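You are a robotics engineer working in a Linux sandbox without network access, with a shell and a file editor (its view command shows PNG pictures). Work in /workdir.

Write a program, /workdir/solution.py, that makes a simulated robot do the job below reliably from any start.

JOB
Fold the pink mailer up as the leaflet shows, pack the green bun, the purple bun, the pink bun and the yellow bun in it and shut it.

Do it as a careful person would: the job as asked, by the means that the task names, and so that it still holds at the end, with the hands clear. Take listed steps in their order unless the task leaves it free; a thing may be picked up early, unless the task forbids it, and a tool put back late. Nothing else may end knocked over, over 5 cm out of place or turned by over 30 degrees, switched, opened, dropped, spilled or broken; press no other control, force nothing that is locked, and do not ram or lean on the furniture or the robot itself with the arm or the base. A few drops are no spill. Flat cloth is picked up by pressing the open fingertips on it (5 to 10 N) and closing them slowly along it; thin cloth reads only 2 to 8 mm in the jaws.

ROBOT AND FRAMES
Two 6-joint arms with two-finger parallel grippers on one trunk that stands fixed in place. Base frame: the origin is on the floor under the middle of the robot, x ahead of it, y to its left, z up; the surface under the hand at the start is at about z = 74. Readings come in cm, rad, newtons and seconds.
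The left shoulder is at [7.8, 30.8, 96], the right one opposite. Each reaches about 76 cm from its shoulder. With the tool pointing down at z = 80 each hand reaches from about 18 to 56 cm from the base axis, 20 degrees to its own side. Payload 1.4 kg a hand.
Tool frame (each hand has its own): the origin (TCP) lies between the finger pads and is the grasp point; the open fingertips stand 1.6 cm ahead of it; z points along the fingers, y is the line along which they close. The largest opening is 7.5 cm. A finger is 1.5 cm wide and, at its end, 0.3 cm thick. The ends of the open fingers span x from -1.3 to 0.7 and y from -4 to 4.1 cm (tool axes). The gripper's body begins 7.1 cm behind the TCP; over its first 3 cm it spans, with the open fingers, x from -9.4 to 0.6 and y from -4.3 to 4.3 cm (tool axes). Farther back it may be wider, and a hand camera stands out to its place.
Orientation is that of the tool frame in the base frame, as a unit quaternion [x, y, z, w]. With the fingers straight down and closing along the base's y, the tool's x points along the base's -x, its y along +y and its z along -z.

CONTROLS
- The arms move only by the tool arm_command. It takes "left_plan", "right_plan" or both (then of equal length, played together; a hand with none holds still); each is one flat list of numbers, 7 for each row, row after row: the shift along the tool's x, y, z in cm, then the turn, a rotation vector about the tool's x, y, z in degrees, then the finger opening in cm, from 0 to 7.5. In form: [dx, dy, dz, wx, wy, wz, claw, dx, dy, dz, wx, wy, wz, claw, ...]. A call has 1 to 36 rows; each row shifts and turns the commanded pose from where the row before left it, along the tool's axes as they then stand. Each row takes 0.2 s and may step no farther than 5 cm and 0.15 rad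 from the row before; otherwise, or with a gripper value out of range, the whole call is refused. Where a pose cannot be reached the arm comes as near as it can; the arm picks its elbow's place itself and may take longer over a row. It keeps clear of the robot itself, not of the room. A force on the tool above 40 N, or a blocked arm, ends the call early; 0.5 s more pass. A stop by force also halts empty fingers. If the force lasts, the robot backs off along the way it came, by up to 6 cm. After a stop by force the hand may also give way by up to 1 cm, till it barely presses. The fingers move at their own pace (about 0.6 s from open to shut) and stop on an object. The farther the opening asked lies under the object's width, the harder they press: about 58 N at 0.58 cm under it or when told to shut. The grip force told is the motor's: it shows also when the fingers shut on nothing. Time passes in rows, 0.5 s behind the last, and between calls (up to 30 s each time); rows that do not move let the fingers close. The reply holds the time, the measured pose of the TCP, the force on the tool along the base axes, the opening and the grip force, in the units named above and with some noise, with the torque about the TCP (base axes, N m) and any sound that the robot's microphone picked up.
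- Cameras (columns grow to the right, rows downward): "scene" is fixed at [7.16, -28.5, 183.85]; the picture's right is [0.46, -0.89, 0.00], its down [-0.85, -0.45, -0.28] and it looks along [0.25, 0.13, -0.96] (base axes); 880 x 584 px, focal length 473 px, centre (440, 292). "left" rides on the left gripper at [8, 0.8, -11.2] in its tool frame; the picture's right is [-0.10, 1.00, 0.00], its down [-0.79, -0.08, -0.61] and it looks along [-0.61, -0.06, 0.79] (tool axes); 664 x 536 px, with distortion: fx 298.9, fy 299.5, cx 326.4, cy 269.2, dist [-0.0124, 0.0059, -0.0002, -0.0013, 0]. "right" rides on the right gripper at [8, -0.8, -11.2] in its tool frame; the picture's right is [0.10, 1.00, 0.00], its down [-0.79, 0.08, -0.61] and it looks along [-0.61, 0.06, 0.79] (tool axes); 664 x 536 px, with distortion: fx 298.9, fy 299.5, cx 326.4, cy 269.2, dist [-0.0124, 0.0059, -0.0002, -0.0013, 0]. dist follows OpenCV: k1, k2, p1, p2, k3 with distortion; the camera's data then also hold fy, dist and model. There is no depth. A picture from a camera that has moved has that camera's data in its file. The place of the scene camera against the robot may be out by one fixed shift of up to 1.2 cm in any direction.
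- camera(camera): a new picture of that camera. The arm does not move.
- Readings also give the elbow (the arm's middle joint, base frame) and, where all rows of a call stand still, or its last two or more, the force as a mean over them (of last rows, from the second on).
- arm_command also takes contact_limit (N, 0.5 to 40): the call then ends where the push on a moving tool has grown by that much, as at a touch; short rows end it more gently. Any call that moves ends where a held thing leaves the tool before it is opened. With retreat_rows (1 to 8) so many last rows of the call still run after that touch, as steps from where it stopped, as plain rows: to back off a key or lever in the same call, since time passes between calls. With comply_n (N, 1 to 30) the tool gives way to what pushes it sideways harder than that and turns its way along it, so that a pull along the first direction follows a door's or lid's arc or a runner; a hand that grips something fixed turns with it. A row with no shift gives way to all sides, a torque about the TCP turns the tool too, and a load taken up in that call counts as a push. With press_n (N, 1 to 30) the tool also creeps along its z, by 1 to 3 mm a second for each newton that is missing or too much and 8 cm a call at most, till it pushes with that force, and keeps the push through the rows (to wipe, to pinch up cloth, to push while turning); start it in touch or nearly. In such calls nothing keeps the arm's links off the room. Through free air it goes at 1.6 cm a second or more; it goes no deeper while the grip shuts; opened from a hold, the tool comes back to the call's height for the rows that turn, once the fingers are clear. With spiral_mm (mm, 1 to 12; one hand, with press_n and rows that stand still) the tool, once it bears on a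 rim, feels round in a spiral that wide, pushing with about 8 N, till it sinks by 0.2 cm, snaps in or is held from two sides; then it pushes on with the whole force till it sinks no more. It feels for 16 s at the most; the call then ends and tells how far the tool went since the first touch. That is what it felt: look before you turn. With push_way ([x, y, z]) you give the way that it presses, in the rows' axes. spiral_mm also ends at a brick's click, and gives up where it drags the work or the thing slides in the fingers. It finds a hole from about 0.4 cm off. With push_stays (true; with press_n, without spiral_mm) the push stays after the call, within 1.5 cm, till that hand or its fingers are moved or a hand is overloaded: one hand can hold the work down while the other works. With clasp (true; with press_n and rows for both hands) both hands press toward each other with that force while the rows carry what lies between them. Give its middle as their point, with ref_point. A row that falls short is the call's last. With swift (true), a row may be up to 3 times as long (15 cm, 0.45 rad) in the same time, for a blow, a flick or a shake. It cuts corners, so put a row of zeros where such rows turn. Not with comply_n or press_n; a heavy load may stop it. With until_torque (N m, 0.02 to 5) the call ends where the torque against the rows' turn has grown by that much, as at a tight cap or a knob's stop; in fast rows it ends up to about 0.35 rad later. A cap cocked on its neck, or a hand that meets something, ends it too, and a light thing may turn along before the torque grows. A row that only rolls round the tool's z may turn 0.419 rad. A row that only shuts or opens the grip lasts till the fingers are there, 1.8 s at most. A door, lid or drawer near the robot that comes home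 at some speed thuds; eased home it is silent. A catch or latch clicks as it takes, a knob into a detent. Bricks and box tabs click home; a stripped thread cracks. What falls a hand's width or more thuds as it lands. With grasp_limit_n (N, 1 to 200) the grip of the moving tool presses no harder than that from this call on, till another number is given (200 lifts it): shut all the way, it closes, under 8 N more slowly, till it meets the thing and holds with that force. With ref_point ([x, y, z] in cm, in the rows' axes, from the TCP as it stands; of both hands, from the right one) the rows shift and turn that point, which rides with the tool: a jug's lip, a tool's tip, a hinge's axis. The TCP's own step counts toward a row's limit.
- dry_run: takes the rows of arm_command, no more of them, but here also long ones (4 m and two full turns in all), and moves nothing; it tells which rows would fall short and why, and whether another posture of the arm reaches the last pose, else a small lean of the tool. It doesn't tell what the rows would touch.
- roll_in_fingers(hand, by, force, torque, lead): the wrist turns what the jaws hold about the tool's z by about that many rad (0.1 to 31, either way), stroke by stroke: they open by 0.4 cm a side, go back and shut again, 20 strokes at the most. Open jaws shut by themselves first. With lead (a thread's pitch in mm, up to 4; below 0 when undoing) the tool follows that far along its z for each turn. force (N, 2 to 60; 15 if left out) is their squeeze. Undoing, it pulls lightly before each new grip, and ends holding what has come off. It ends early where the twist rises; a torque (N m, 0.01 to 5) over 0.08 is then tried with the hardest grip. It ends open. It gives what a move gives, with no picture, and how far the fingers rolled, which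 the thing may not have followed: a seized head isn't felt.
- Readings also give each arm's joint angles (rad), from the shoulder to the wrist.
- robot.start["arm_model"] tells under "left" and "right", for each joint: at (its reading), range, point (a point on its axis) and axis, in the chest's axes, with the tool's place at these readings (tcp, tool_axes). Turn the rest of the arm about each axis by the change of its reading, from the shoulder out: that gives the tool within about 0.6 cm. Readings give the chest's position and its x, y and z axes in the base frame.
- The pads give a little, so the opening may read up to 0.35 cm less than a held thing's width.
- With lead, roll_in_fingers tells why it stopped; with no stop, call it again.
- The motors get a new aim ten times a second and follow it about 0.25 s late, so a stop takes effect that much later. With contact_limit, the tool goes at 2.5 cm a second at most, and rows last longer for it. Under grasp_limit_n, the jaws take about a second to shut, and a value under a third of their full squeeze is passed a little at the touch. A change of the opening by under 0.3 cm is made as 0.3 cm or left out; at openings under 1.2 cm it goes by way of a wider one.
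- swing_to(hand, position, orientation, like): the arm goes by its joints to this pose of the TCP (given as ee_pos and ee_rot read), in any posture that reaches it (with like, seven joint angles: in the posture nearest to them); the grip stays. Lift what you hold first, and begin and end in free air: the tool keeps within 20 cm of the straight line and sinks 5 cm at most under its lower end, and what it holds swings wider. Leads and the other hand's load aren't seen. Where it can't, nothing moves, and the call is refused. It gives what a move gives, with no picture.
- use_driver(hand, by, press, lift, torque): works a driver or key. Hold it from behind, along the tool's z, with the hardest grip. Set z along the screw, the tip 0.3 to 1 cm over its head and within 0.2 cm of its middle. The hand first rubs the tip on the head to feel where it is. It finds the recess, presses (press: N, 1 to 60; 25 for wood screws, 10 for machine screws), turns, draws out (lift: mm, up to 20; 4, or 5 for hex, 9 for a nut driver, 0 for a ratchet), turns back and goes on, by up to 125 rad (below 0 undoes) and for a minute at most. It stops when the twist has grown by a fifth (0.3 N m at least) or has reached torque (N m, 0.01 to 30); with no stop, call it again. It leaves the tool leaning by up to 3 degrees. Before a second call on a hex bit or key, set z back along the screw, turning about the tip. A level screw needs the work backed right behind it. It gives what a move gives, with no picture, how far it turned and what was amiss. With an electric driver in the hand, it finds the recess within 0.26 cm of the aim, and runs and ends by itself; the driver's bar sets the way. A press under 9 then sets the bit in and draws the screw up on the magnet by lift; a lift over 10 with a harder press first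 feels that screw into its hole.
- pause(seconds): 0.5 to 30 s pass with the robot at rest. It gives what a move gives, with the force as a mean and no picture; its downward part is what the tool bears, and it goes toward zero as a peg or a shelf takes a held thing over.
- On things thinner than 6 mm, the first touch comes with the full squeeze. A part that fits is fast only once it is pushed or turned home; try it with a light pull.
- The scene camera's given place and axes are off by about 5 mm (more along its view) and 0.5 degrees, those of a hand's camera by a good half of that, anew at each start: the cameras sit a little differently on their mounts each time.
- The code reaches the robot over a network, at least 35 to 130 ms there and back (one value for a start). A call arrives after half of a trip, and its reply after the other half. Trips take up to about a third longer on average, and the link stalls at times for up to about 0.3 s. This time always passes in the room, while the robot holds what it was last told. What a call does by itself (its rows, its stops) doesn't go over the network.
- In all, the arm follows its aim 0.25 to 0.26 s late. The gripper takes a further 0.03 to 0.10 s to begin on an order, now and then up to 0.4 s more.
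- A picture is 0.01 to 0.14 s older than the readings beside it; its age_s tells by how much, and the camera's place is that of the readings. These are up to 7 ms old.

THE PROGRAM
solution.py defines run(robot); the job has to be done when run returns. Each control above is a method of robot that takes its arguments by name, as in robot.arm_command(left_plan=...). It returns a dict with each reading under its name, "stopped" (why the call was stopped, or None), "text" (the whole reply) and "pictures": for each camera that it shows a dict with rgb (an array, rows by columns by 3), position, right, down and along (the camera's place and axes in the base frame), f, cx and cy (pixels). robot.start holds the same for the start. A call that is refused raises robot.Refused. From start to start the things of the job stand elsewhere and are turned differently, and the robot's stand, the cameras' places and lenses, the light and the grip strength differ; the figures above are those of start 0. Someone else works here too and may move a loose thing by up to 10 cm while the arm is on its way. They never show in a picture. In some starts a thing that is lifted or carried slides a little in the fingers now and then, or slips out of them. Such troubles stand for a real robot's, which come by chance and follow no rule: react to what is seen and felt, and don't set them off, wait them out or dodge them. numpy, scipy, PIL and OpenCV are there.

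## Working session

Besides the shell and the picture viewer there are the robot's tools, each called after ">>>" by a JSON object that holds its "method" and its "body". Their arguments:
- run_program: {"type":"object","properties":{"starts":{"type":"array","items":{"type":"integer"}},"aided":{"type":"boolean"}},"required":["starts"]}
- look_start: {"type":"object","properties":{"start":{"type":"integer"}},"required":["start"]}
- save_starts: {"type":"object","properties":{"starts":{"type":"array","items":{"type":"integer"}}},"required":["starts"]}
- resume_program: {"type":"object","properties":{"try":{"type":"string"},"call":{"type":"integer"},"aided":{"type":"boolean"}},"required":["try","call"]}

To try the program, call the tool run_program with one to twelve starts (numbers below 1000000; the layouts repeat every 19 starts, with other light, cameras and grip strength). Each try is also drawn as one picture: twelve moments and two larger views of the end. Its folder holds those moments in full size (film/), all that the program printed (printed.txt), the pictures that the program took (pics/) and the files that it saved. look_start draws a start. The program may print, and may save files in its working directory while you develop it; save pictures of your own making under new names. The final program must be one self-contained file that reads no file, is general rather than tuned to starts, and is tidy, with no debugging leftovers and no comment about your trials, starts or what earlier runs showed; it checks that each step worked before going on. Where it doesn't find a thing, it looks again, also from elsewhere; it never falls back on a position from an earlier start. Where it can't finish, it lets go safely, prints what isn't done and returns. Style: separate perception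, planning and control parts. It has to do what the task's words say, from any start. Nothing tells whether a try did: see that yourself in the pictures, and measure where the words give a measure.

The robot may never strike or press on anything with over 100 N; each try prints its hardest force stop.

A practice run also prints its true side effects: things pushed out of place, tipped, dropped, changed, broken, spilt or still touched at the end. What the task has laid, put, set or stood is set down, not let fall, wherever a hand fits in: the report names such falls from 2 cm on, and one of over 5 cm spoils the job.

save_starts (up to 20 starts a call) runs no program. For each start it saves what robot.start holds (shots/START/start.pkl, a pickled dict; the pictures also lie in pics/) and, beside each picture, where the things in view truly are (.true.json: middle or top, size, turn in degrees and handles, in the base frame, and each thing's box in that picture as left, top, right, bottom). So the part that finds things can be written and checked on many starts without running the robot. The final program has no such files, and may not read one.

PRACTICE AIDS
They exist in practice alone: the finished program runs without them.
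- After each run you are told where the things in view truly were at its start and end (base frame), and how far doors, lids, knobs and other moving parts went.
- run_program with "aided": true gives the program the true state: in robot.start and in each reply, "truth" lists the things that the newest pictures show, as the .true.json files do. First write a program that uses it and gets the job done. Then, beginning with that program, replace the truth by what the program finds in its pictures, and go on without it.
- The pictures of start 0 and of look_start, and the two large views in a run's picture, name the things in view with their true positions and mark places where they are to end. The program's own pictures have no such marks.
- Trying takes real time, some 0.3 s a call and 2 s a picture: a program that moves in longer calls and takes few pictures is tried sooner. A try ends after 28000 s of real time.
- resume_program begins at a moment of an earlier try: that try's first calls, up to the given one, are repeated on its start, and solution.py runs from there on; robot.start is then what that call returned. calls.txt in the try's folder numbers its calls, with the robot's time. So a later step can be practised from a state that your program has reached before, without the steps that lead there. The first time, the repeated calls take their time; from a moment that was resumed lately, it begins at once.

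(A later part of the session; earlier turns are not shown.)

```bash
cd /workdir/dev/src; cat 30_vision.py 32_track.py
```

```text
# ======================================================================== perception

class View:
    """A picture with its lens, its pose and its colours as log ratios, which shade leaves alone."""

    def __init__(self, name, picture):
        self.name = name
        self.rgb = np.asarray(picture["rgb"])[..., :3]
        self.size = self.rgb.shape[:2]
        self.f = float(picture["f"])
        self.lens = np.array([[self.f, 0, picture["cx"]], [0, picture.get("fy", self.f), picture["cy"]], [0, 0, 1.0]])
        self.dist = np.array(picture.get("dist", np.zeros(5)), float)
        u, _, v = np.linalg.svd(np.stack([picture["right"], picture["down"], picture["along"]], 1))
        self.told = shift(*picture["position"])
        self.told[:3, :3] = u @ v
        self.pose = self.told
        logs = np.log(cv2.GaussianBlur(self.rgb.astype(np.float32), (0, 0), 0.8) + 6)
        self.red, self.blue, self.light = logs[..., 0] - logs[..., 1], logs[..., 2] - logs[..., 1], logs.mean(2)
        self.read = self.card = self.pink = self.wood = self.dull = self.paper = None

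    def rays(self, pixels):
        flat = cv2.undistortPoints(np.asarray(pixels, float).reshape(-1, 1, 2), self.lens, self.dist)[:, 0]
        return np.c_[flat, np.ones(len(flat))]

    def project(self, points, pose=None):
        """Pixels and depths of points given in the base frame."""
        local = apply(inverse(self.pose if pose is None else pose), points)
        depth = np.maximum(local[..., 2], 1e-3)
        x, y = np.clip(local[..., 0] / depth, -3, 3), np.clip(local[..., 1] / depth, -3, 3)
        k1, k2, p1, p2, k3 = self.dist
        r2 = x * x + y * y
        gain = 1 + r2 * (k1 + r2 * (k2 + r2 * k3))
        x, y = x * gain + 2 * p1 * x * y + p2 * (r2 + 2 * x * x), y * gain + p1 * (r2 + 2 * y * y) + 2 * p2 * x * y
        return np.stack([self.lens[0, 0] * x + self.lens[0, 2], self.lens[1, 1] * y + self.lens[1, 2]], -1), local[..., 2]

    def holds(self, pixels, border=4):
        return ((pixels > border) & (pixels < np.array(self.size[::-1]) - 1 - border)).all(-1)

    def card_colour(self):
        """The card's colour in this picture, or None if there is next to none of it."""
        pink = (self.red > 0.16) & (self.red < 0.6) & (self.blue > -0.19) & (self.light > np.log(70))
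        if pink.sum() < 1500:
            return None
        return [float(np.median(layer[pink])) for layer in (self.red, self.blue, self.light)]

    def classify(self, card):
        """Mark card, table top and the dull grey of the robot, given the card's colour."""
        self.card = card
        red, blue, light = self.red - card[0], self.blue - card[1], self.light - card[2]
        pink = np.exp(-(np.maximum(np.maximum(-red, red - 0.15), 0) / 0.13) ** 4 - (blue / 0.17) ** 4)
        self.pink = (pink * np.clip((light + 1.2) / 0.3, 0, 1)).astype(np.float32)
        self.wood = ((blue < -0.22) & (red > -0.25)).astype(np.float32)
        self.dull = ((red < -0.15) & (blue > -0.22) & (light < -0.45)).astype(np.float32)
        self.paper = ((red < -0.17) & (blue > -0.22) & (light > -0.1)).astype(np.float32)

    def card_mask(self):
        colour = self.card_colour()
        if colour is None:
            return np.zeros(self.size, np.uint8)
        mask = (np.hypot(self.red - colour[0], self.blue - colour[1]) < 0.14) & (self.light > colour[2] - 0.75)
        return cv2.morphologyEx(mask.astype(np.uint8), cv2.MORPH_OPEN, np.ones((3, 3)))


def sample(layer, pixels):
    return map_coordinates(layer, [pixels[..., 1], pixels[..., 0]], order=1, mode="nearest")


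def meet_level(camera, rays, height):
    """Where rays of a camera meet a level plane, and their depths."""
    way = rays @ camera[:3, :3].T
    depth = (height - camera[2, 3]) / np.minimum(way[:, 2], -0.05)
    return camera[:3, 3] + way * depth[:, None], depth


def card_border(view):
    """Points on the border of the card's pink face, but for where the grey hand hides it."""
    colour, mask = view.card_colour(), view.card_mask()
    _, labels, stats, _ = cv2.connectedComponentsWithStats(mask)
    mask = np.isin(labels, 1 + np.flatnonzero(stats[1:, cv2.CC_STAT_AREA] > 1000)).astype(np.uint8)
    rims = [c[:, 0] for c in cv2.findContours(mask, cv2.RETR_LIST, cv2.CHAIN_APPROX_NONE)[0] if len(c) > 12]
    if not rims:
        return np.zeros((0, 2))
    points = np.vstack(rims).astype(float)
    points = points[view.holds(points)]
    down, across = np.gradient(cv2.GaussianBlur(mask.astype(np.float32), (0, 0), 1.5))
    outward = -np.c_[sample(across, points), sample(down, points)]
    outward /= np.linalg.norm(outward, axis=1)[:, None] + 1e-9
    steps = np.arange(-3, 3.01, 0.25)
    bright = cv2.GaussianBlur(view.rgb[..., 0].astype(np.float32) + view.rgb[..., 2], (0, 0), 0.7)
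    profile = sample(bright, points[:, None] + steps[:, None] * outward[:, None])
    fall = np.maximum(profile[:, :-2] - profile[:, 2:], 0) ** 3 + 1e-6
    points = points + outward * ((fall * steps[1:-1]).sum(1) / fall.sum(1))[:, None]
    beyond = points + 5 * outward
    grey = (sample(view.red, beyond) < colour[0] - 0.15) & (sample(view.light, beyond) < colour[2] - 0.45)
    return points[~grey & (profile[:, 2] > 1.15 * profile[:, -3])]


def search_blank(views):
    """Rough place of the flat blank from one or more pictures, and the share of it that is seen."""
    cell = 0.5
    xs, ys = np.arange(-15, 100, cell), np.arange(-85, 85, cell)
    ground = np.stack(np.meshgrid(xs, ys, [TABLE + CARD], indexing="ij"), -1)[:, :, 0]
    votes = np.zeros(ground.shape[:2], np.float32)
    for view in views:
        colour = view.card_colour()
        if colour is not None:
            wood = (view.blue < colour[1] - 0.2) & (view.red > 0.08)
            pixels, depth = view.project(ground)
            votes += sample(view.card_mask().astype(np.float32) - wood, pixels) * (view.holds(pixels) & (depth > 1))
    reach = np.arange(-32, 32.01, cell)
    patch = np.stack(np.meshgrid(reach, reach, [0], indexing="ij"), -1)[:, :, 0]
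    best = (0.0, None)
    for yaw in range(-90, 91, 2):
        distance = BLANK.distance(apply(turn("z", -yaw), patch))
        stencil = ((distance < 0) * 1.0 - ((distance > 0) & (distance < 3))).astype(np.float32)
        score = cv2.matchTemplate(np.clip(votes, -1, 1), stencil, cv2.TM_CCORR) / np.abs(stencil).sum()
        i, j = np.unravel_index(score.argmax(), score.shape)
        if score[i, j] > best[0]:
            best = (float(score[i, j]), on_table(xs[i] + 32, ys[j] + 32, yaw))
    return best[1], best[0]


def fit_camera_to_blank(view, blank, rough):
    """The camera pose that puts the card's border on the flat blank's outline.

    Returns the pose, its covariance and the share of the border that fits.
    """
    border = card_border(view)
    if len(border) < 150:
        return view.pose, None, 0.0
    rays = view.rays(border[::max(1, len(border) // 700)])
    first = inverse(blank) @ view.pose

    def miss(camera):
        points, depth = meet_level(camera, rays, CARD)
        return BLANK.distance(points) * view.f / depth

    def refine(camera):
        x = np.zeros(6)
        for scale, stiffness in ((8, 4), (3, 1.5), (1.2, 0.3), (0.6, 0.1)):
            fit = least_squares(lambda y: np.r_[miss(camera @ twist(y)), y * stiffness], x, loss="cauchy",
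                                f_scale=scale, ftol=1e-4, max_nfev=25)
            x = fit.x
        camera = camera @ twist(x)
        return float(np.mean(np.abs(miss(camera)) < 1.0)), camera, fit.jac

    guesses = [first]
    if rough:
        steps = np.arange(-8, 8.1, 2)
        tried = [first @ twist((0, 0, 0, a, b, c)) for a in steps for b in steps for c in steps[1:-1:2]]
        tried.sort(key=lambda camera: np.minimum(np.abs(miss(camera)), 12).mean())
        guesses += tried[:4]
    share, camera, slope = max((refine(g) for g in guesses), key=lambda found: found[0])
    return blank @ camera, 4.0 * np.linalg.inv(slope.T @ slope + 1e-6 * np.eye(6)), share


FINGERTIPS = np.array([(0.66, -3.86, TIP), (0.66, 3.86, TIP)])


def find_fingertips(views, mount):
    """Image-plane places of the ends of both open fingers, seen against the card or the table."""
    coloured = np.max([cv2.GaussianBlur(v.rgb[..., 0].astype(np.float32), (0, 0), 0.6) / np.exp(v.card_colour()[2])
                       for v in views], axis=0)
    found = []
    for u, v in np.round(views[0].project(FINGERTIPS, mount)[0]).astype(int):
        patch = cv2.resize(coloured[v - 25:v + 30, u - 30:u + 30], None, fx=4, fy=4, interpolation=cv2.INTER_LINEAR)
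        dark = patch < np.percentile(patch, 3) + 0.5 * (np.percentile(patch, 60) - np.percentile(patch, 3))
        _, labels, stats, _ = cv2.connectedComponentsWithStats(dark.astype(np.uint8))
        rows, columns = np.nonzero(labels == 1 + stats[1:, cv2.CC_STAT_AREA].argmax())
        if rows.min() < 8 or rows.max() < patch.shape[0] - 2:
            return None
        end = rows < rows.min() + 12
        found.append((u - 30 + (columns[end].mean() - 1.5) / 4, v - 25 + (rows.min() - 2) / 4))
    return views[0].rays(found)[:, :2]


def _rims():
    """Points on the rims of all panels: panel, point, outward way, the panel beyond it or -1 at a cut edge."""
    names, rows = list(SHAPES), []
    for index, polygon in enumerate(SHAPES.values()):
        turning = np.sign(cv2.contourArea(polygon.astype(np.float32), oriented=True))
        for point, way in zip(*along_rim(polygon, 0.6)):
            out = turning * np.array([way[1], -way[0]])
            beyond = [i for i, name in enumerate(names) if i != index and
                      cv2.pointPolygonTest(SHAPES[name].astype(np.float32), tuple(point + 0.14 * out), False) > 0]
            rows.append((index, *point, *out, beyond[0] if beyond else -1))
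    rows = np.array(rows)
    return rows[:, 0].astype(int), rows[:, 1:3], rows[:, 3:5], rows[:, 5].astype(int)


RIM_PANEL, RIM_POINT, RIM_OUT, RIM_BEYOND = _rims()
FACES = [ConvexHull(polygon).equations for polygon in SHAPES.values()]


class Outline:
    """The edges of the modelled mailer that a camera should see, and how they look in its picture."""

    def __init__(self, view, mailer, only=SHAPES):
        self.view = view
        frames, eye = mailer.frames(), view.pose[:3, 3]
        eyes = np.einsum("kji,kj->ki", frames[:, :3, :3], eye - frames[:, :3, 3])
        above = eyes[:, 2] > CARD / 2
        cut = RIM_BEYOND < 0
        toward = eyes[RIM_PANEL] - np.c_[RIM_POINT, np.full(len(cut), CARD / 2)]
        side_shows = cut & (np.einsum("ij,ij->i", toward[:, :2], RIM_OUT) > 0.3 * np.linalg.norm(toward, axis=1))
        tucked = [name for name in mailer.locked() if name.endswith("ear")]
        wanted = np.isin(RIM_PANEL, [list(SHAPES).index(name) for name in only if name not in tucked])
        near = np.flatnonzero(wanted & (cut | (above[RIM_PANEL] != above[RIM_BEYOND])))
        far = np.flatnonzero(wanted & side_shows)
        rim, is_far = np.r_[near, far], np.r_[np.zeros(len(near), bool), np.ones(len(far), bool)]
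        self.panel = RIM_PANEL[rim]
        up = np.where(above[self.panel] != is_far, 1.0, -1.0)
        self.flat = np.c_[RIM_POINT[rim], CARD / 2 * (1 + up)]
        out = np.c_[RIM_OUT[rim], np.zeros(len(rim))]
        points = self.points(frames)
        self.pixels, depth = view.project(points)
        way = view.project(self.points(frames, np.cross(out, (0, 0, 0.05))))[0] - self.pixels
        self.length = np.minimum(np.linalg.norm(way, axis=1) / 0.05 * depth / view.f, 1.0)
        self.normal = way[:, ::-1] * (1, -1) / (np.linalg.norm(way, axis=1)[:, None] + 1e-9)
        darker = np.where(side_shows[rim, None], np.outer(-up, (0, 0, 1)), out)
        darker = view.project(self.points(frames, 0.05 * darker))[0] - self.pixels
        self.normal *= np.sign(np.einsum("ij,ij->i", darker, self.normal))[:, None]
        self.scale = view.f / np.maximum(depth, 1)
        keep = view.holds(self.pixels, 6) & (depth > 4) & (self.length > 0.25) & ~self._hidden(frames, eyes, points)
        on_card = self._crossings(frames, eyes, points + 0.15 * up[:, None] * frames[self.panel, :3, 2])[0]
        keep &= ~is_far | on_card.any(0)
        for name in ("panel", "flat", "pixels", "normal", "length", "scale"):
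            setattr(self, name, getattr(self, name)[keep])

    def points(self, frames, offset=0.0):
        return np.einsum("nij,nj->ni", frames[self.panel, :3, :3], self.flat + offset) + frames[self.panel, :3, 3]

    def _crossings(self, frames, eyes, points):
        """For each panel and point: does the line of sight meet the panel, and how far before the point."""
        meets, before = [], []
        for frame, eye, face in zip(frames, eyes, FACES):
            way = apply(inverse(frame), points) - eye
            share = (CARD / 2 - eye[2]) / np.where(np.abs(way[:, 2]) < 1e-6, 1e-6, way[:, 2])
            hit = eye[:2] + way[:, :2] * share[:, None]
            meets.append(((hit @ face[:, :2].T + face[:, 2]).max(1) < 0) & (share > 0))
            before.append((1 - share) * np.linalg.norm(way, axis=1))
        return np.array(meets) & (np.arange(len(frames))[:, None] != self.panel), np.array(before)

    def _hidden(self, frames, eyes, points):
        meets, before = self._crossings(frames, eyes, points)
        return (meets & (before > 0.35)).any(0)

    def strengths(self, reach):
        """Offsets along each edge's normal (pixels), and how much each looks like the card's border."""
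        steps = np.arange(-reach - 3, reach + 8.1, 1.0)
        pixels = self.pixels[:, None] + steps[:, None] * self.normal[:, None]
        light, pink, dull = (sample(layer, pixels) for layer in (self.view.light, self.view.pink, self.view.dull))

        def at(layer, offset):
            return layer[:, 3 + offset:layer.shape[1] - 8 + offset]

        fall = at(light, -1) - at(light, 1)
        change = np.maximum(fall, -0.5 * fall) + 0.12 * (at(pink, -1) - at(pink, 1))
        change = np.where(self.view.holds(at(pixels, 0), 2), change, 0)
        padded = np.pad(change, ((0, 0), (1, 1)), mode="edge")
        peak = (change >= padded[:, :-2]) & (change >= padded[:, 2:])
        bend = np.minimum(padded[:, :-2] - 2 * change + padded[:, 2:], -1e-6)
        offsets = at(steps[None], 0) + np.clip(0.5 * (padded[:, :-2] - padded[:, 2:]) / bend, -0.5, 0.5)
        robot = np.minimum(at(dull, 4), at(dull, 8))
        return offsets, peak * np.clip((change - 0.04) / 0.16, 0, 1) * at(pink, -3) * (1 - robot)

    def covered(self):
        """Edge points before which there is neither card nor table."""
        inside = self.pixels - 3 * self.normal
        return sample(self.view.pink, inside) + sample(self.view.wood, inside) < 0.3

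    def support(self, slack=0.12):
        """How well the picture bears out each edge point, from 0 to 1."""
        spread = np.hypot(0.9, slack * self.scale)[:, None]
        offsets, strength = self.strengths(int(2.5 * spread.max(initial=1)) + 1)
        return (strength * np.exp(-0.5 * (offsets / spread) ** 2)).max(1, initial=0)


def silhouette_score(views, mailer):
    """Card less table inside the mailer's silhouette, in square cm."""
    score = 0.0
    corners = [apply(mailer.frame(name), np.c_[polygon, np.full(len(polygon), CARD / 2)]) for name, polygon in SHAPES.items()]
    for view in views:
        pixels, depth = view.project(np.vstack(corners))
        mask = np.zeros(view.votes.shape, np.uint8)
        for polygon in np.split(np.round((pixels - 1.5) * 4).astype(np.int32), np.cumsum([len(c) for c in corners[:-1]])):
            cv2.fillPoly(mask, [polygon], 1, shift=4)
        score += float((view.votes * mask).sum()) * (4 * np.linalg.norm(view.pose[:3, 3] - view.centre) / view.f) ** 2
    return score


def search_mailer(views, mailer):
    """The place on the table, within a hand's width or two, at which the silhouette fits best."""
    for view in views:
        view.votes = cv2.resize(view.pink - view.wood, None, fx=0.25, fy=0.25, interpolation=cv2.INTER_AREA)
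        view.centre = mailer.pose[:3, 3]
    for step in (6, 4, 3, 2, 1.2, 0.7, 0.4):
        tried = [mailer.moved(mailer.pose @ shift(step * i, step * j, 0) @ turn("z", 2.5 * step * k))
                 for i in (0, -1, 1) for j in (0, -1, 1) for k in (0, -1, 1)]
        mailer = max(tried, key=lambda m: silhouette_score(views, m))
    return mailer


def scan_crease(views, mailer, name, angles):
    """The angle of one crease that the pictures bear out best, and the length of edge (cm) that speaks for it."""
    carried = [n for n in SHAPES if name in lineage(n)]
    scores = []
    for angle in angles:
        outlines = [Outline(view, mailer.folded({name: angle}), carried) for view in views]
        scores.append(sum(0.6 * ((o.support(0.18) - 0.3) * o.length)[~o.covered()].sum() for o in outlines))
    return float(angles[int(np.argmax(scores))]), max(scores)


class Fit:
    """The mailer's model pulled onto the edges in some pictures.

    Unknowns: the mailer's place on the table, its creases, and a small error of each camera's pose.
    """
    CAMERA_SPREAD = np.array([0.12, 0.12, 0.12, 0.3, 0.3, 0.3])

    def __init__(self, views, mailer, spreads, place_spread=(0.7, 0.7, 2.0), reaches=(0.9, 0.6, 0.35, 0.2, 0.12, 0.1)):
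        self.views, self.first, self.names = views, mailer, list(spreads)
        self.told = [view.pose for view in views]
        spread = np.concatenate([place_spread, list(spreads.values())] + [self.CAMERA_SPREAD] * len(views))
        x = np.zeros(len(spread))
        for reach in reaches:
            slope, miss = self._linearise(x, spread, reach)
            normal = slope.T @ slope + np.eye(len(x))
            x = x + spread * np.linalg.solve(normal, slope.T @ miss - x / spread)
        self.mailer, cameras = self._model(x)
        doubt = spread * np.sqrt(np.diag(np.linalg.inv(normal)))
        self.place_doubt, self.doubt = doubt[:3], dict(zip(self.names, doubt[3:]))
        self.camera_errors = x[3 + len(self.names):].reshape(-1, 6)
        support, panels = [], []
        for view, camera, told in zip(views, cameras, self.told):
            view.pose = camera
            outline = Outline(view, self.mailer)
            support.append(outline.support()[~outline.covered()])
            panels.append(outline.panel[~outline.covered()])
            view.pose = told
        self.cameras, self.support, self.panels = cameras, np.concatenate(support), np.concatenate(panels)

    def share(self, names=SHAPES):
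        """The share of these panels' visible edges that was found, and the length of those edges (cm)."""
        chosen = self.support[np.isin(self.panels, [list(SHAPES).index(n) for n in names])]
        return (float(chosen.mean()) if len(chosen) else 0.0), 0.6 * len(chosen)

    def _model(self, x):
        angles = {name: self.first.angles[name] + change for name, change in zip(self.names, x[3:])}
        mailer = self.first.folded(angles).moved(self.first.pose @ shift(x[0], x[1], 0) @ turn("z", x[2]))
        return mailer, [told @ twist(e) for told, e in zip(self.told, x[3 + len(self.names):].reshape(-1, 6))]

    def _linearise(self, x, spread, reach):
        mailer, cameras = self._model(x)
        nudged = [self._model(x + 0.01 * spread * e) for e in np.eye(len(x))]
        nudged = [(m.frames(), c) for m, c in nudged]
        slopes, misses = [], []
        for i, view in enumerate(self.views):
            view.pose = cameras[i]
            outline = Outline(view, mailer)
            view.pose = self.told[i]
            width = np.hypot(1.0, reach * outline.scale)[:, None]
            offsets, strength = outline.strengths(int(min(2.5 * width.max(initial=1), 45)) + 1)
            weights = strength * np.exp(-0.5 * (offsets / width) ** 2)
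            total = weights.sum(1) + 1e-9
            miss = (weights * offsets).sum(1) / total
            scatter = (weights * (offsets - miss[:, None]) ** 2).sum(1) / total
            trust = np.sqrt(outline.length * total / (total + 0.3) / (1 + (0.08 * outline.scale) ** 2 + 2 * scatter)) / 1.5
            moved = np.array([view.project(outline.points(frames), c[i])[0] - outline.pixels for frames, c in nudged])
            slopes.append(np.einsum("knj,nj->nk", moved, outline.normal) / 0.01 * trust[:, None])
            misses.append(miss * trust)
        return np.vstack(slopes), np.concatenate(misses)
```

```bash
cd /workdir/dev/src; cat 33_things.py 34_buns.py 35_room.py
```

```text
LEAFLET_WIDTH, LEAFLET_HEIGHT, LEAFLET_LEAN = 42.0, 30.6, 29.5


def leaflet_points(flat):
    """Points (across, up) of the leaning leaflet, from the middle of its foot."""
    return apply(turn("y", LEAFLET_LEAN), np.c_[np.zeros(len(flat)), flat])


def find_leaflet(views):
    """Where the middle of the leaflet's foot stands: its white margin is to be brighter than what is round it."""
    corners = np.array([(-1, 0), (1, 0), (1, 2), (-1, 2)]) * (LEAFLET_WIDTH / 2, LEAFLET_HEIGHT / 2)
    rim, ways = along_rim(corners, 2.5)
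    out = ways[:, ::-1] * (1, -1)
    best, steps = np.array([66.0, 0.0, 0.0]), [np.arange(-n, n + 1) for n in (9, 17, 4)]
    for size in (2.0, 0.8, 0.3):
        grid = best + np.stack(np.meshgrid(*steps), -1).reshape(-1, 3) * (size, size, 2.5 * size)
        poses = np.array([on_table(*g) for g in grid])
        score = np.zeros(len(grid))
        for view in views:
            paper = cv2.morphologyEx(view.paper, cv2.MORPH_CLOSE, np.ones((7, 7)))
            seen = []
            for sign in (-1, 1):
                points = np.einsum("kij,nj->kni", poses[:, :3, :3], leaflet_points(rim + sign * size * out))
                pixels, depth = view.project(points + poses[:, None, :3, 3])
                seen.append((sample(paper, pixels), sample(view.wood, pixels), view.holds(pixels) & (depth > 5)))
            (inner, bare, known), (outer, table, known_too) = seen
            score += ((inner * (1 - outer) * (1 + table) - bare) * known * known_too).sum(1)
        best, steps = grid[score.argmax()], [np.arange(-3, 4)] * 3
    return on_table(*best), float(score.max())


def leaflet_dots(pose):
    """Points all over the leaflet and its prop."""
    across = np.linspace(-LEAFLET_WIDTH / 2, LEAFLET_WIDTH / 2, 25)
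    face = leaflet_points(np.array([(y, h) for y in across for h in np.linspace(0.3, LEAFLET_HEIGHT, 18)]))
    ends = [(x, y, z) for y in across[[0, -1]] for x in np.arange(2, 17, 2) for z in np.arange(0.3, 1.7 * x, 2) if z < 18]
    return apply(pose, np.vstack([face, ends]))


def find_table(views):
    """The least x at which the table top is seen, and how far it is seen to reach on each hand's side."""
    xs, ys = np.arange(6, 60, 0.5), np.arange(-64, 64, 0.5)
    ground = np.stack(np.meshgrid(xs, ys, [TABLE], indexing="ij"), -1)[:, :, 0]
    seen = np.zeros(ground.shape[:2], bool)
    for view in views:
        pixels, depth = view.project(ground)
        seen |= (sample(view.wood, pixels) > 0.5) & view.holds(pixels) & (depth > 5)
    wide = ys[seen.sum(0) > 20]
    return float(xs[np.argmax(seen.sum(1) > 25)]), {"left": wide.max(initial=50), "right": -wide.min(initial=-50)}


BUN_COLOURS = {"green": (-0.40, -0.45), "purple": (-0.20, 0.16), "pink": (-0.01, 0.0), "yellow": (-0.15, -0.38)}
PACK = np.vstack([block((-2.4, 2.4), (-2.4, 2.4), (0, 0.55)), block((-2.15, 2.15), (-2.15, 2.15), [BUN_HEIGHT])])


class BunFinder:
    """Finds the buns in a picture: each is a coloured swirl under a clear cover on a gold foot."""

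    def __init__(self, view):
        self.view = view
        self.red, self.blue = view.red - view.card[0], view.blue - view.card[1]
        wood = view.wood > 0
        table = [np.median(layer[wood][::7]) for layer in (self.red, self.blue)] if wood.sum() > 2000 else (-0.07, -0.33)
        odd = np.clip((np.hypot((self.red - table[0]) / 0.07, (self.blue - table[1]) / 0.11) - 0.6) / 0.8, 0, 1)
        self.bare = (1 - odd).astype(np.float32)
        around = cv2.blur(view.light * self.bare, (71, 71)) / (cv2.blur(self.bare, (71, 71)) + 1e-4)
        self.pack = (odd * (view.light > around - 0.25) * ((view.light < around + 0.6) | (self.blue < -0.3))).astype(np.float32)
        self.gold = (self.pack * (self.blue < table[1] - 0.12) * (self.red > -0.25)).astype(np.float32)

    def spots(self):
        """Small things of a bun's colour amid bare table, the likeliest first: (colour, pose)."""
        cell = 0.4
        xs, ys = np.arange(10, 88, cell), np.arange(-72, 72, cell)
        pixels, depth = self.view.project(np.stack(np.meshgrid(xs, ys, [TABLE + 2.1], indexing="ij"), -1)[:, :, 0])
        known = self.view.holds(pixels) & (depth > 8) & (depth < self.view.f / 2.5)
        radii = np.hypot(*np.meshgrid(*[np.arange(-15, 16) * cell] * 2))

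        def mean(layer, inner, outer):
            ring = ((radii >= inner) & (radii <= outer)).astype(np.float32)
            return cv2.filter2D((sample(layer, pixels) * known).astype(np.float32), -1, ring / ring.sum())

        blob = mean(self.pack, 0, 2.6) * np.minimum(mean(self.bare, 4.2, 6.0) + 0.2, 1) * np.minimum(0.5 + 15 * mean(self.gold, 1.5, 4.5), 1)
        red, blue, found = mean(self.red, 0, 1.1), mean(self.blue, 0, 1.1), []
        for colour, hue in BUN_COLOURS.items():
            score = (blob * np.exp(-((red - hue[0]) / 0.14) ** 4 - ((blue - hue[1]) / 0.2) ** 4)).astype(np.float32)
            for _ in range(3):
                i, j = np.unravel_index(score.argmax(), score.shape)
                if score[i, j] > 0.3:
                    found.append((float(score[i, j]), colour, on_table(xs[i], ys[j], 0)))
                score[max(i - 10, 0):i + 11, max(j - 10, 0):j + 11] = 0
        return [(colour, pose) for _, colour, pose in sorted(found, key=lambda spot: -spot[0])]

    def fit(self, guess, reach=2.0):
        """The pose near the guess at which the pack's silhouette fits best, and how well it does, from 0 to 1."""
        view, pose, score = self.view, guess, 0.0
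        votes = self.pack * (1 - view.pink) - self.bare - 0.5 * view.pink
        for far, yaws in ((reach, np.arange(-45, 45, 7.5)), (0.6, np.arange(-8, 8.1, 2))):
            middle, depth = view.project(apply(pose, (0, 0, 2)))
            if depth < 6 or not view.holds(middle):
                return guess, 0.0
            dot = depth / view.f / 0.1
            slack, size = int(far / 0.1), 56
            patch = cv2.warpAffine(votes, np.c_[np.eye(2) * dot, size + slack - middle * dot], (2 * (size + slack) + 1,) * 2)
            tried = []
            for yaw in yaws:
                corners = (view.project(apply(pose @ turn("z", yaw), PACK))[0] - middle) * dot + size
                inside = cv2.fillConvexPoly(np.zeros((2 * size + 1,) * 2, np.uint8), cv2.convexHull(np.round(corners * 16).astype(np.int32)), 1, shift=4)
                deep, clear = (cv2.distanceTransform(mask, cv2.DIST_L2, 3) for mask in (inside, 1 - inside))
                stencil = (inside * np.clip(1.5 - deep / 8, 0.15, 1) - (1 - inside) * np.clip(1.5 - clear / 8, 0, 1)).astype(np.float32)
                _, best, _, at = cv2.minMaxLoc(cv2.matchTemplate(patch, stencil / np.abs(stencil).sum(), cv2.TM_CCORR))
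                tried.append((best, yaw, at))
            score, yaw, at = max(tried)
            point = meet_level(view.pose, view.rays(middle + (np.array(at) - slack) / dot), pose[2, 3] + 2)[0][0]
            pose = shift(*point[:2], pose[2, 3]) @ turn("z", yaw_of(pose) + yaw)
        return pose, float(score)

    def colour_at(self, pose):
        """The colour of the bun at this pose, or None if it has none of the four."""
        pixels = self.view.project(apply(pose, block(*[np.linspace(-0.7, 0.7, 4)] * 2, (1.7, 2.1, 2.5))))[0]
        hue = np.array([np.median(sample(layer, pixels)) for layer in (self.red, self.blue)])
        misses = {colour: np.linalg.norm((hue - own) * (1.4, 1)) for colour, own in BUN_COLOURS.items()}
        colour = min(misses, key=misses.get)
        return colour if misses[colour] < 0.26 else None

    def buns(self):
        """For each colour that is seen, its pose and how well it fits."""
        found = {}
        for colour, guess in self.spots():
            pose, score = self.fit(guess)
            if score > found.get(colour, (None, 0.42))[1] and self.colour_at(pose) == colour:
                found[colour] = (pose, score)
        return found


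# ======================================================================== planning: what is in the way

class Solid:
    """A union of convex parts, each given by its corners."""

    def __init__(self, parts):
        planes = [np.unique(ConvexHull(p).equations.round(5), axis=0) for p in parts]
        self.starts = np.cumsum([0] + [len(p) for p in planes[:-1]])
        self.planes = np.vstack(planes)
        self.corners = np.vstack(parts)

    def distance(self, points):
        """Distance of each point, below 0 inside (a little too small beyond the edges)."""
        heights = self.planes[:, :3] @ points.T + self.planes[:, 3:]
        return np.maximum.reduceat(heights, self.starts, axis=0).min(0)


def _finger():
    """One finger in the tool's frame with its pad at y = 0, from slices (z, least x, thickness)."""
    slices = [(TIP, -1.3, 0.3), (-1.3, -3.6, 0.95), (-3.0, -6.0, 1.7), (-4.2, -9.2, 2.6), (-6.6, -9.9, 2.6)]
    rings = [block((x, 0.65), (0, thick), [z]) for z, x, thick in slices]
    return Solid([np.vstack(pair) for pair in zip(rings, rings[1:])])


FINGER = _finger()
PALM = Solid([block((-9.4, 0.6), (-4.3, 4.3), (-7.1, -9.0)), block((-7.6, -1.2), (-3.2, 3.2), (-9.0, -20.0)),
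              block((-9.5, -7.6), (-2, 2), (-9.0, -10.5)), block((-1.2, 8.0), (-1.2, 1.2), (-11.6, -12.6)),
              apply(shift(8.45, 0, -12) @ turn("y", -38), block((-1.2, 1.2), (-2.0, 2.0), (-1.2, 1.2)))])
PLATE = Solid([block((-12, 16.2), (-43.5, 43.5), (79, 86.3)), block((2, 8), (-3, 3), (86, 190))])
PAD = 0.17


def hand_corners(width):
    finger = FINGER.corners + (0, width / 2 + PAD, 0)
    return np.vstack([PALM.corners, finger, finger * (1, -1, 1)])


def arm_balls(frames):
    """Centres and radii of balls that cover the arm behind the hand."""
    chains = [(1, (0, 0, 0), (0, 0, 26.4), 4.8, 5), (2, (-6, 0, 0), (-6, 0, 24.5), 4.2, 7), (3, (-2, 0, 7.4), (-8, 0, 7.4), 4.0, 3)]
    centres = np.vstack([apply(frames[i], np.linspace(a, b, n)) for i, a, b, _, n in chains])
    return centres, np.concatenate([[radius] * n for *_, radius, n in chains])


def hand_balls(pose, width):
    """Rough cover of the hand, for keeping the two hands apart."""
    y = width / 2 + 1
    balls = np.array([(-0.5, s * (y - 0.6), 0.3, 1.6) for s in (1, -1)] + [(-2, s * y, -2.5, 2.8) for s in (1, -1)]
                     + [(x, s * max(y, 2), -6, 3.3) for s in (1, -1) for x in (-1.7, -7.3)]
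                     + [(-4.4, 0, z, 4.0) for z in (-10, -13.5, -17)] + [(3, 0, -11.8, 2.0), (8.2, 0, -11.8, 2.6)])
    return apply(pose, balls[:, :3]), balls[:, 3]


def gap_to_points(pose, width, points, fingers=True):
    """Least distance from the hand to any of the points; card between the pads doesn't count."""
    local = apply(inverse(pose), points)
    local = local[(np.abs(local - (0, 0, -9)) < (13, 10, 14)).all(1)]
    if not len(local):
        return 3.0
    gap = PALM.distance(local).min()
    local[:, 1] = np.abs(local[:, 1]) - width / 2 - PAD
    local = local[(local[:, 1] > (0.25 if width < 1 else -3)) | (local[:, 2] < -6.6)]
    return min(gap, FINGER.distance(local).min()) if fingers and len(local) else gap


def gap_to_balls(centres, radii, points, sizes=0.0):
    square = (centres ** 2).sum(1)[:, None] + (points ** 2).sum(1) - 2 * centres @ points.T
    if np.isscalar(sizes):
        return float((np.sqrt(np.maximum(square.min(1), 0)) - radii).min()) - sizes
    return float((np.sqrt(np.maximum(square, 0)) - radii[:, None] - sizes).min())


def whole_arm_balls(frames, width):
    return tuple(np.concatenate(pair) for pair in zip(arm_balls(frames), hand_balls(frames[-1], width)))


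def joint_margin(q):
    return -90.0 if q is None else float(np.degrees(np.minimum(q - JOINT_LOW, JOINT_HIGH - q).min()))


class Room:
    """What one arm has to keep clear of: the table, the robot's own stand and other arm, and things given as points."""

    def __init__(self, cal, points, other_arm=None, load=0.0):
        self.cal, self.points, self.other_arm, self.load = cal, points, other_arm, load

    def gaps(self, q, width):
        frames = self.cal.frames(q)
        pose = frames[-1]
        centres, radii = whole_arm_balls(frames, width)
        corners = apply(pose, hand_corners(width))
        gaps = {"table": min(corners[:, 2].min(), (centres[:15, 2] - radii[:15]).min(), pose[2, 3] - 0.6 * self.load) - TABLE,
                "stand": min(PLATE.distance(corners).min(), (PLATE.distance(centres[5:]) - radii[5:]).min()) - 0.5,
                "hand": gap_to_points(pose, width, self.points),
                "arm": gap_to_balls(centres[:15], radii[:15], self.points)}
        if self.load:
            gaps["load"] = gap_to_balls(pose[None, :3, 3], self.load, self.points)
        if self.other_arm is not None:
            gaps["other arm"] = gap_to_balls(centres, radii, *self.other_arm) - 1.0
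        return gaps

    def gap(self, q, width):
        return min(self.gaps(q, width).values())

    def _free(self, a, b, width, ends, safe):
        """The postures and their gaps along a straight joint-space line, or None if it isn't free."""
        span = float(np.abs(b - a) @ (45, 45, 35, 25, 20, 12)) + 1e-9
        way, s = [], 0.0
        while True:
            q = a + (b - a) * s
            gap = self.gap(q, width)
            need = min([safe] + [g - 0.2 + 4 * np.linalg.norm(q - end) for end, g in ends])
            if gap < need:
                return None
            way.append((q, gap))
            if s == 1.0:
                return way
            s = min(1.0, s + float(np.clip(1.5 * gap, 1.0, 4.0)) / span)

    def _detours(self, q):
        pose = self.cal.frames(q)[-1]
        inward = np.r_[0.4 * ((30, 32 * SIDE[self.cal.hand]) - pose[:2, 3]), 14]
        tried = [shift(0, 0, up) @ pose @ shift(0, 0, -back) for up, back in ((5, 0), (11, 0), (20, 0), (0, 2), (0, 5), (0, 10), (3, 3), (8, 8))]
        tried += [shift(*inward) @ pose, shift(-7, 0, 8) @ pose, shift(0, 8 * SIDE[self.cal.hand], 7) @ pose]
        return [self.cal.joints_for(p) for p in tried]

    def route(self, begin, end, width):
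        """Postures, each with its gap, along a free way between two postures; None if none is found."""
        for safe in (2.5, 1.4, 0.6):
            way = self._route(begin, end, width, safe)
            if way is not None:
                return way
        return None

    def _route(self, begin, end, width, safe):
        ends = [(q, self.gap(q, width)) for q in (begin, end)]
        direct = self._free(begin, end, width, ends, safe)
        if direct is not None:
            return direct
        hand, random = self.cal.hand, np.random.default_rng(0)
        nodes = self._detours(begin) + self._detours(end) + self._detours((begin + end) / 2)
        nodes += [self.cal.joints_for(place((x, y * SIDE[hand], 104), aim((0.4, 0, -1), (-1, 0, 0)))) for x, y in ((30, 42), (34, 22))]
        edges = {}
        for _ in range(4):
            nodes = [q for q in nodes if joint_margin(q) > 1 and self.gap(q, width) > 0.4 * safe]
            points = np.array([begin, end] + nodes)
            lengths = np.linalg.norm(points[:, None] - points, axis=2) + 0.05
            while True:
                for (i, j), way in edges.items():
                    lengths[i, j] *= way is not None
                before = dijkstra(lengths, indices=0, return_predecessors=True)[1]
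                path = [1]
                while path[-1] > 0:
                    path.append(before[path[-1]])
                if path[-1] < 0:
                    break
                steps = list(zip(path[:0:-1], path[-2::-1]))
                for i, j in sorted(steps, key=lambda step: step[1] != 1):
                    if (i, j) not in edges:
                        edges[i, j] = self._free(points[i], points[j], width, ends, safe)
                    if edges[i, j] is None:
                        break
                else:
                    return [stop for step in steps for stop in edges[step]]
            nodes += [q + random.normal(0, 0.3, 6) for q in (begin, end, (begin + end) / 2) for _ in range(8)]
        return None
```

```bash
cd /workdir/dev/src; cat 37_plan.py 38_planbuns.py
```

```text
# ======================================================================== planning: holds and places

def rest_after(peak):
    """The angle to which a crease springs back after it has been held at this one."""
    return 0.625 * (peak - 6)


def between(a, b, count):
    """States of the mailer from just after a up to b."""
    return [Mailer(blend(a.pose, b.pose, s), {n: a.angles[n] + s * (b.angles[n] - a.angles[n]) for n in SHAPES})
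            for s in np.arange(1, count + 1) / count]


def mirrored(hand, x, y, yaw):
    """A place on the table that is given for the right hand."""
    return on_table(x, -SIDE[hand] * y, -SIDE[hand] * yaw)


class Grip:
    """A hand's hold on both faces of a flap, given on the flat blank for the right hand."""

    def __init__(self, hand, panel, point, way, camera_way):
        flip = np.array([1, -SIDE[hand], 1])
        self.hand, self.panel = hand, panel
        self.local = place(flip * (*point, CARD / 2), aim(flip * (*way, 0), flip * (*camera_way, 0)))

    def pose(self, mailer):
        return mailer.frame(self.panel) @ self.local


def ear_grip(hand, wall, slant=38, high=4.25, out=3.5):
    """From the side, slanting down toward the wall's crease, with the camera on that crease's side."""
    x = 1 if wall == "back" else -1
    return Grip(hand, "%s %s ear" % (hand, wall), (x * (HALF_DEPTH + high), -12.5 - out), (-x * sind(slant), cosd(slant)), (-x, 0))


def wall_grip(hand, slant=10):
    """From above on the front wall, toward the hand's own end."""
    return Grip(hand, "front", (-HALF_DEPTH - 4.9, -9.3 + max(slant - 20, 0) / 15), (cosd(slant), sind(slant)), (0, -1))


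def wing_grip(hand, slant=42):
    """From the side, slanting down, with the camera below."""
    return Grip(hand, hand + " wing", (17.4, -15.4), (-sind(slant), cosd(slant)), (-1, 0))


def tuck_grip(hand, slant=60):
    """From the side, slanting down, with the camera below."""
    return Grip(hand, "tuck", (25.4, -9.2), (-cosd(slant), sind(slant)), (0, -1))


def upright(hand, roll=0, forward=0, inward=0):
    """Tool pointing down, rolled so that its camera goes outward, with its tip leaning forward and inward."""
    s = SIDE[hand]
    return turn("x", -s * inward) @ turn("y", -forward) @ aim((0, 0, -1), (-cosd(roll), s * sind(roll), 0))


class World:
    """What is known of the things on the table, and how well a move would fit among them."""
    AMPLE = 1.5

    def __init__(self, cal):
        self.cal = cal
        self.mailer = None
        self.leaflet = np.zeros((0, 3))
        self.table_edge, self.table_sides = 26.0, dict.fromkeys(HANDS, 54.0)
        self.buns = {}

    def things(self, without=()):
        return np.vstack([self.leaflet] + [apply(pose, BUN_DOTS) for name, pose in self.buns.items() if name not in without])

    def arm(self, hand, pose, width):
        q = self.cal[hand].joints_for(pose)
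        return None if q is None else whole_arm_balls(self.cal[hand].frames(q), width)

    def hand_score(self, hand, mailer, pose, width=0.0, other_arm=None, touching=False, without=()):
        """About the least room (cm) that the arm has; ten degrees to a joint's end count as one cm."""
        q = self.cal[hand].joints_for(pose)
        margin = joint_margin(q)
        if margin < -10:
            return margin / 10
        card = mailer.dots(without)
        card = card[apply(inverse(pose), card)[:, 2] < (-1.5 if touching else -0.5)]
        gaps = Room(self.cal[hand], np.vstack([card, self.things(without)]), other_arm).gaps(q, width)
        gaps["hand"] += 1.0
        gaps["table"] += 2.0 if touching else 0.5
        return min(self.AMPLE, margin / 10, *gaps.values())

    def reach_score(self, hand, mailer, poses):
        """The same for a hand whose room at the mailer itself doesn't depend on where that stands."""
        card, room, scores = mailer.dots()[::3], Room(self.cal[hand], self.things()), [self.AMPLE]
        for pose in poses:
            q = self.cal[hand].joints_for(pose)
            scores.append(joint_margin(q) / 10)
            if scores[-1] > -1:
                gaps = dict(room.gaps(q, 2.0), table=self.AMPLE)
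                scores += [*gaps.values(), gap_to_balls(*arm_balls(self.cal[hand].frames(q)), card)]
        return min(scores)

    def stand_score(self, mailer):
        """The least room (cm) between the mailer and the other things or the table's edge."""
        dots = mailer.dots()[::2]
        base = apply(mailer.pose, DOTS["base"][:4])
        near = cKDTree(self.things()).query(dots, distance_upper_bound=4)[0].min() - 1.0
        return min(self.AMPLE, near, PLATE.distance(dots).min(), base[:, 0].min() - self.table_edge + 1.5)

    def best_stand(self, hand, wish, score):
        """The place near the wished one (given for the right hand) that `score` likes best."""
        def rated(change):
            return score(mirrored(hand, *(np.array(wish) + change))) - 0.02 * np.linalg.norm(change * (1, 0.7, 0.4))

        change = np.zeros(3)
        for step in (4.0, 2.0, 2.0, 1.0, 1.0):
            steps = [np.array(s) * (1, 2, 3) * step for s in itertools.product((0, -1, 1), repeat=3) if np.abs(s).sum() < 3]
            change = max((change + s for s in steps), key=rated)
        note("stand", np.array(wish), np.array(wish) + change, "%.2f" % score(mirrored(hand, *(np.array(wish) + change))))  # DEV
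        return mirrored(hand, *(np.array(wish) + change))

    def held_score(self, grip, states, approach=0.0):
        """Room for a hand that holds a flap through these states, and for its way to the first."""
        wing = [grip.hand + " wing"] * ("back" in grip.panel)
        scores = [min(self.hand_score(grip.hand, m, grip.pose(m), without=wing), self.stand_score(m)) for m in states]
        if approach:
            scores.append(self.hand_score(grip.hand, states[0], grip.pose(states[0]) @ shift(0, 0, -approach), 3.0))
        return min(scores)


POKE_WIDTH, POKE_LEAN, SCOOP_ANGLE, SCOOP_WIDTH = 5.0, 8.0, 48.0, 2.4


def poke_pose(hand, mailer, out, height):
    """The outer finger's tip beside the back ear's end, `out` from the ear's crease."""
    s = SIDE[hand]
    return mailer.pose @ place((7.9, s * (12.5 + out), height), upright(hand, inward=POKE_LEAN), (0, s * (POKE_WIDTH / 2 + PAD), TIP))


def scoop_poses(grip, mailer):
    """Beside the raised ear, and with the ear between the fingers."""
    pose = grip.pose(mailer.folded({grip.panel: SCOOP_ANGLE}))
    return shift(*mailer.pose[:3, :3] @ (0, 4 * SIDE[grip.hand], 0)) @ pose, pose


def lift_states(grip, mailer, peak):
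    return [mailer.folded({"back": a, grip.panel: SCOOP_ANGLE - a / 5}) for a in (0, peak / 2, peak)]


def crease_states(grip, mailer, peak):
    """On the way to a deep fold the held ear is bent back a little, which keeps the hand off the table."""
    wall = HINGES[grip.panel][0]
    return [mailer.folded({wall: a, grip.panel: -14 * np.clip((a - peak + 40) / 40, 0, 1)}) for a in (90, peak - 32, peak - 16, peak)]


PUSHES = {"back ear": ((7.15, 15.7), (104, 50), (50, 50)), "front ear": ((-7.15, 15.7), (55, 58), (70, 47)),
          "wing": ((16.6, 15.6), (100, 45), (45, 40))}
SHUT_TIPS = block((-1.3, 0.65), (-0.47, 0.47), [TIP])


def handed(hand, pose):
    """A pose that is given for the right hand, mirrored for the left."""
    flip = np.diag([1, -SIDE[hand], 1, 1])
    return flip @ pose @ flip


def touch_pose(frame, spot, attitude):
    """The shut fingertips against a panel's outer face, at a spot given on the flat blank."""
    attitude, middle = shift(*-attitude[:3, 3]) @ attitude, SHUT_TIPS.mean(0)
    ahead = (apply(attitude, SHUT_TIPS - middle) @ frame[:3, 2]).max()
    return place(apply(frame, (*spot, -ahead)), attitude, middle)


def push_pose(hand, mailer, kind, angle):
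    """On an ear or a wing that is folded by this angle. The table gives the spot, and the tool's heading and slope at first and last."""
    flap, share = hand + " " + kind, np.clip(angle / 150, 0, 1)
    (x, y), first, last = PUSHES[kind]
    heading, slope = (1 - share, share) @ np.array([first, last])
    attitude = handed(hand, turn("z", heading) @ aim((cosd(slope), 0, -sind(slope)), (0, 0, -1)) @ turn("z", 108))
    return touch_pose(mailer.folded({flap: angle}).frame(flap), (x, SIDE[hand] * y), mailer.pose @ attitude)


def lid_row(hand, mailer, lid, on_lid, lean, opening):
    """The rear fingertip on the lid, so far from the tuck's crease."""
    point = apply(Mailer(np.eye(4), dict(mailer.angles, lid=lid)).frame("lid"), (21.41 - on_lid, 0, 0))
    return mailer.pose @ place(point, upright(hand, 90, lean), (-0.3, SIDE[hand] * (opening / 2 + PAD), TIP)), opening


def tuck_row(hand, mailer, lid, tuck, on_lid, on_tuck):
    """The same with the front fingertip on the tuck."""
    state = Mailer(np.eye(4), dict(mailer.angles, lid=lid, tuck=tuck))
    span = apply(state.frame("lid"), (21.41 - on_lid, 0, 0)) - apply(state.frame("tuck"), (21.41 + on_tuck, 0, 0))
    return lid_row(hand, mailer, lid, on_lid, np.degrees(np.arctan2(span[2], span[0])), np.linalg.norm(span) - 2 * PAD)


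def end_state(hand, mailer, outer, rolled):
    """The mailer with one end's outer wall raised and its inner wall rolled over by so much in all."""
    return mailer.folded({hand + " outer": outer, hand + " top": rolled / 2, hand + " inner": rolled / 2})


def end_push_row(hand, mailer, outer, rolled, reach, lean, along=-0.5):
    """The shut fingertips under the inner wall, `reach` beyond its crease."""
    s = SIDE[hand]
    point = apply(inverse(mailer.pose) @ end_state(hand, mailer, outer, rolled).frame(hand + " inner"), (along, s * (19.8 + reach), 0))
    return mailer.pose @ place(point, upright(hand, 0, 28, lean), (-0.3, -s * 0.47, TIP)), 0.0


def roll_row(hand, mailer, outer, rolled, reach, along=-0.5):
    """One fingertip on the inner wall, `reach` beyond its crease, and the other on the outer wall."""
    s = SIDE[hand]
    inner = apply(inverse(mailer.pose) @ end_state(hand, mailer, outer, rolled).frame(hand + " inner"), (along, s * (19.8 + reach), 0))
    low = min(4.3, inner[2])
    inward, up = HALF_LENGTH + CARD / 2 + low * cosd(outer) - s * inner[1], inner[2] - low
    lean = np.degrees(np.arctan2(up, inward))
    span = np.hypot(inward, up) - 0.4 * sind(lean)
    return mailer.pose @ place(inner, upright(hand, 0, 28, lean), (-0.3, -s * (span / 2 + 0.3 * sind(lean)), TIP)), span


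ROLL = ((82, 40, 4.4), (84, 55, 4.4), (85, 75, 4.4), (85, 95, 4.4), (85, 110, 4.5), (85, 125, 4.7), (86, 140, 5.0), (87, 155, 5.3),
        (88, 162, 5.3))


def seat_pose(hand, mailer, height):
    """The shut fingertips over the top of a rolled end wall."""
    return mailer.pose @ place((0, SIDE[hand] * 12.3, height), upright(hand, 0, 28), (0.65, 0, TIP))


def watch_poses(hand, point):
    """Places from which the hand's camera has the point well in view."""
    for around, height, far in itertools.product((50, 70, 30, 90), (24, 30), (20, 14)):
        way = np.array([cosd(around), -SIDE[hand] * sind(around), 0])
        yield place(point - far * way + (0, 0, height), aim(0.45 * way + (0, 0, -1), -way))


BUN_PLACES = {"green": (7.6, 8.15), "purple": (2.0, 2.72), "pink": (-3.5, -2.72), "yellow": (-8.6, -8.15)}
BUN_ROW, PACK_LEANS, TABLE_LEANS = -0.4, (0, 10, 20, 30), (0, 10, 20, -10, 30, -20, 40, -30, 48, 54, 58)


def bun_grip(hand, heading, lean):
    """The tool in a bun's frame: from above, and leaning back toward its camera. A flat reach holds with the very tips."""
    return turn("z", heading) @ place((0, 0, 2.75), upright(hand, 0, lean), (-0.3, 0, 0.5 + max(lean - 40, 0) / 25))


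def bun_look(hand, heading, lean):
    """The tool in a bun's frame while its camera looks down on the bun before that grip."""
    return turn("z", heading) @ shift(-0.36 * max(lean - 25, 0), 0, 0) @ bun_grip(hand, 0, min(lean, 25)) @ shift(0, 0, -7)


def bun_place(hand, mailer, y):
    """A bun in the mailer, turned so that a hand at heading 0 has its camera toward its own end."""
    return mailer.pose @ shift(BUN_ROW, y, CARD) @ turn("z", -90 * SIDE[hand])


def within_reach(world, hand, pose):
    """The pose, drawn toward the shoulder if the elbow would be all but straight."""
    inward = unit((arm_foot(hand)[:3, 3] - pose[:3, 3]) * (1, 1, 0))
    for by in np.arange(0, 2.1, 0.25):
        q = world.cal[hand].joints_for(shift(*by * inward) @ pose)
        if q is not None and q[2] > JOINT_LOW[2] + 0.08:
            break
    return shift(*by * inward) @ pose


def pick_score(world, hand, colour, pose):
    """Room for taking or leaving a bun on the table at this pose of the tool, and for looking at it first."""
    return min(world.hand_score(hand, world.mailer, pose @ shift(0, 0, -back), 7.5, without=[colour]) for back in (0, 7))


def best_pick(world, hand, colour, leans):
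    """The best way to take a bun: (score, heading, lean). Fingers that come a little askew square it up."""
    best = (-9.0, 0, 0)
    for skew, lean, heading in itertools.product((0, 12, -12, 24, -24), leans, (0, 90, -90, 180)):
        cost = 0.004 * abs(lean) + 0.0002 * abs(heading) + 0.015 * abs(skew)
        if 1.0 - cost > best[0]:
            score = pick_score(world, hand, colour, world.buns[colour] @ bun_grip(hand, heading + skew, lean))
            best = max(best, (min(score, 1.0) - cost, heading + skew, lean))
    return best


def in_the_way(bun):
    """Is a bun where the mailer and the hands will be while it is folded?"""
    return abs(bun[1, 3]) < 41 and bun[0, 3] < 62


def best_siding(world, hand, colour, lean, near):
    """A free place for a bun at the hand's side of the table, close to where it is now."""
    others = [pose[:2, 3] for name, pose in world.buns.items() if name != colour] + [(0, 0)]
    card, best = cKDTree(world.mailer.dots()[:, :2]), (-9.0, None)
    for x, y, yaw in itertools.product((32, 38, 44, 50), (45, 49), (0, 45, 90, -45, 135, 180)):
        spot = on_table(x, SIDE[hand] * y, SIDE[hand] * yaw)
        free = min(np.linalg.norm(others - spot[:2, 3], axis=1).min() - 9, card.query(spot[:2, 3])[0] - 5,
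                   x - world.table_edge - 4, world.table_sides[hand] - y - 4, 1.0)
        cost = 0.005 * np.linalg.norm(spot[:2, 3] - near[:2, 3]) + 0.001 * abs(yaw) + 0.03 * (49 - y)
        if free - cost > best[0]:
            score = min(free, pick_score(world, hand, colour, spot @ bun_grip(hand, 0, lean))) - cost
            best = max(best, (score, spot), key=lambda found: found[0])
    note("siding", colour, "%.2f" % best[0], pose3(best[1]))  # DEV
    return best[1]
```

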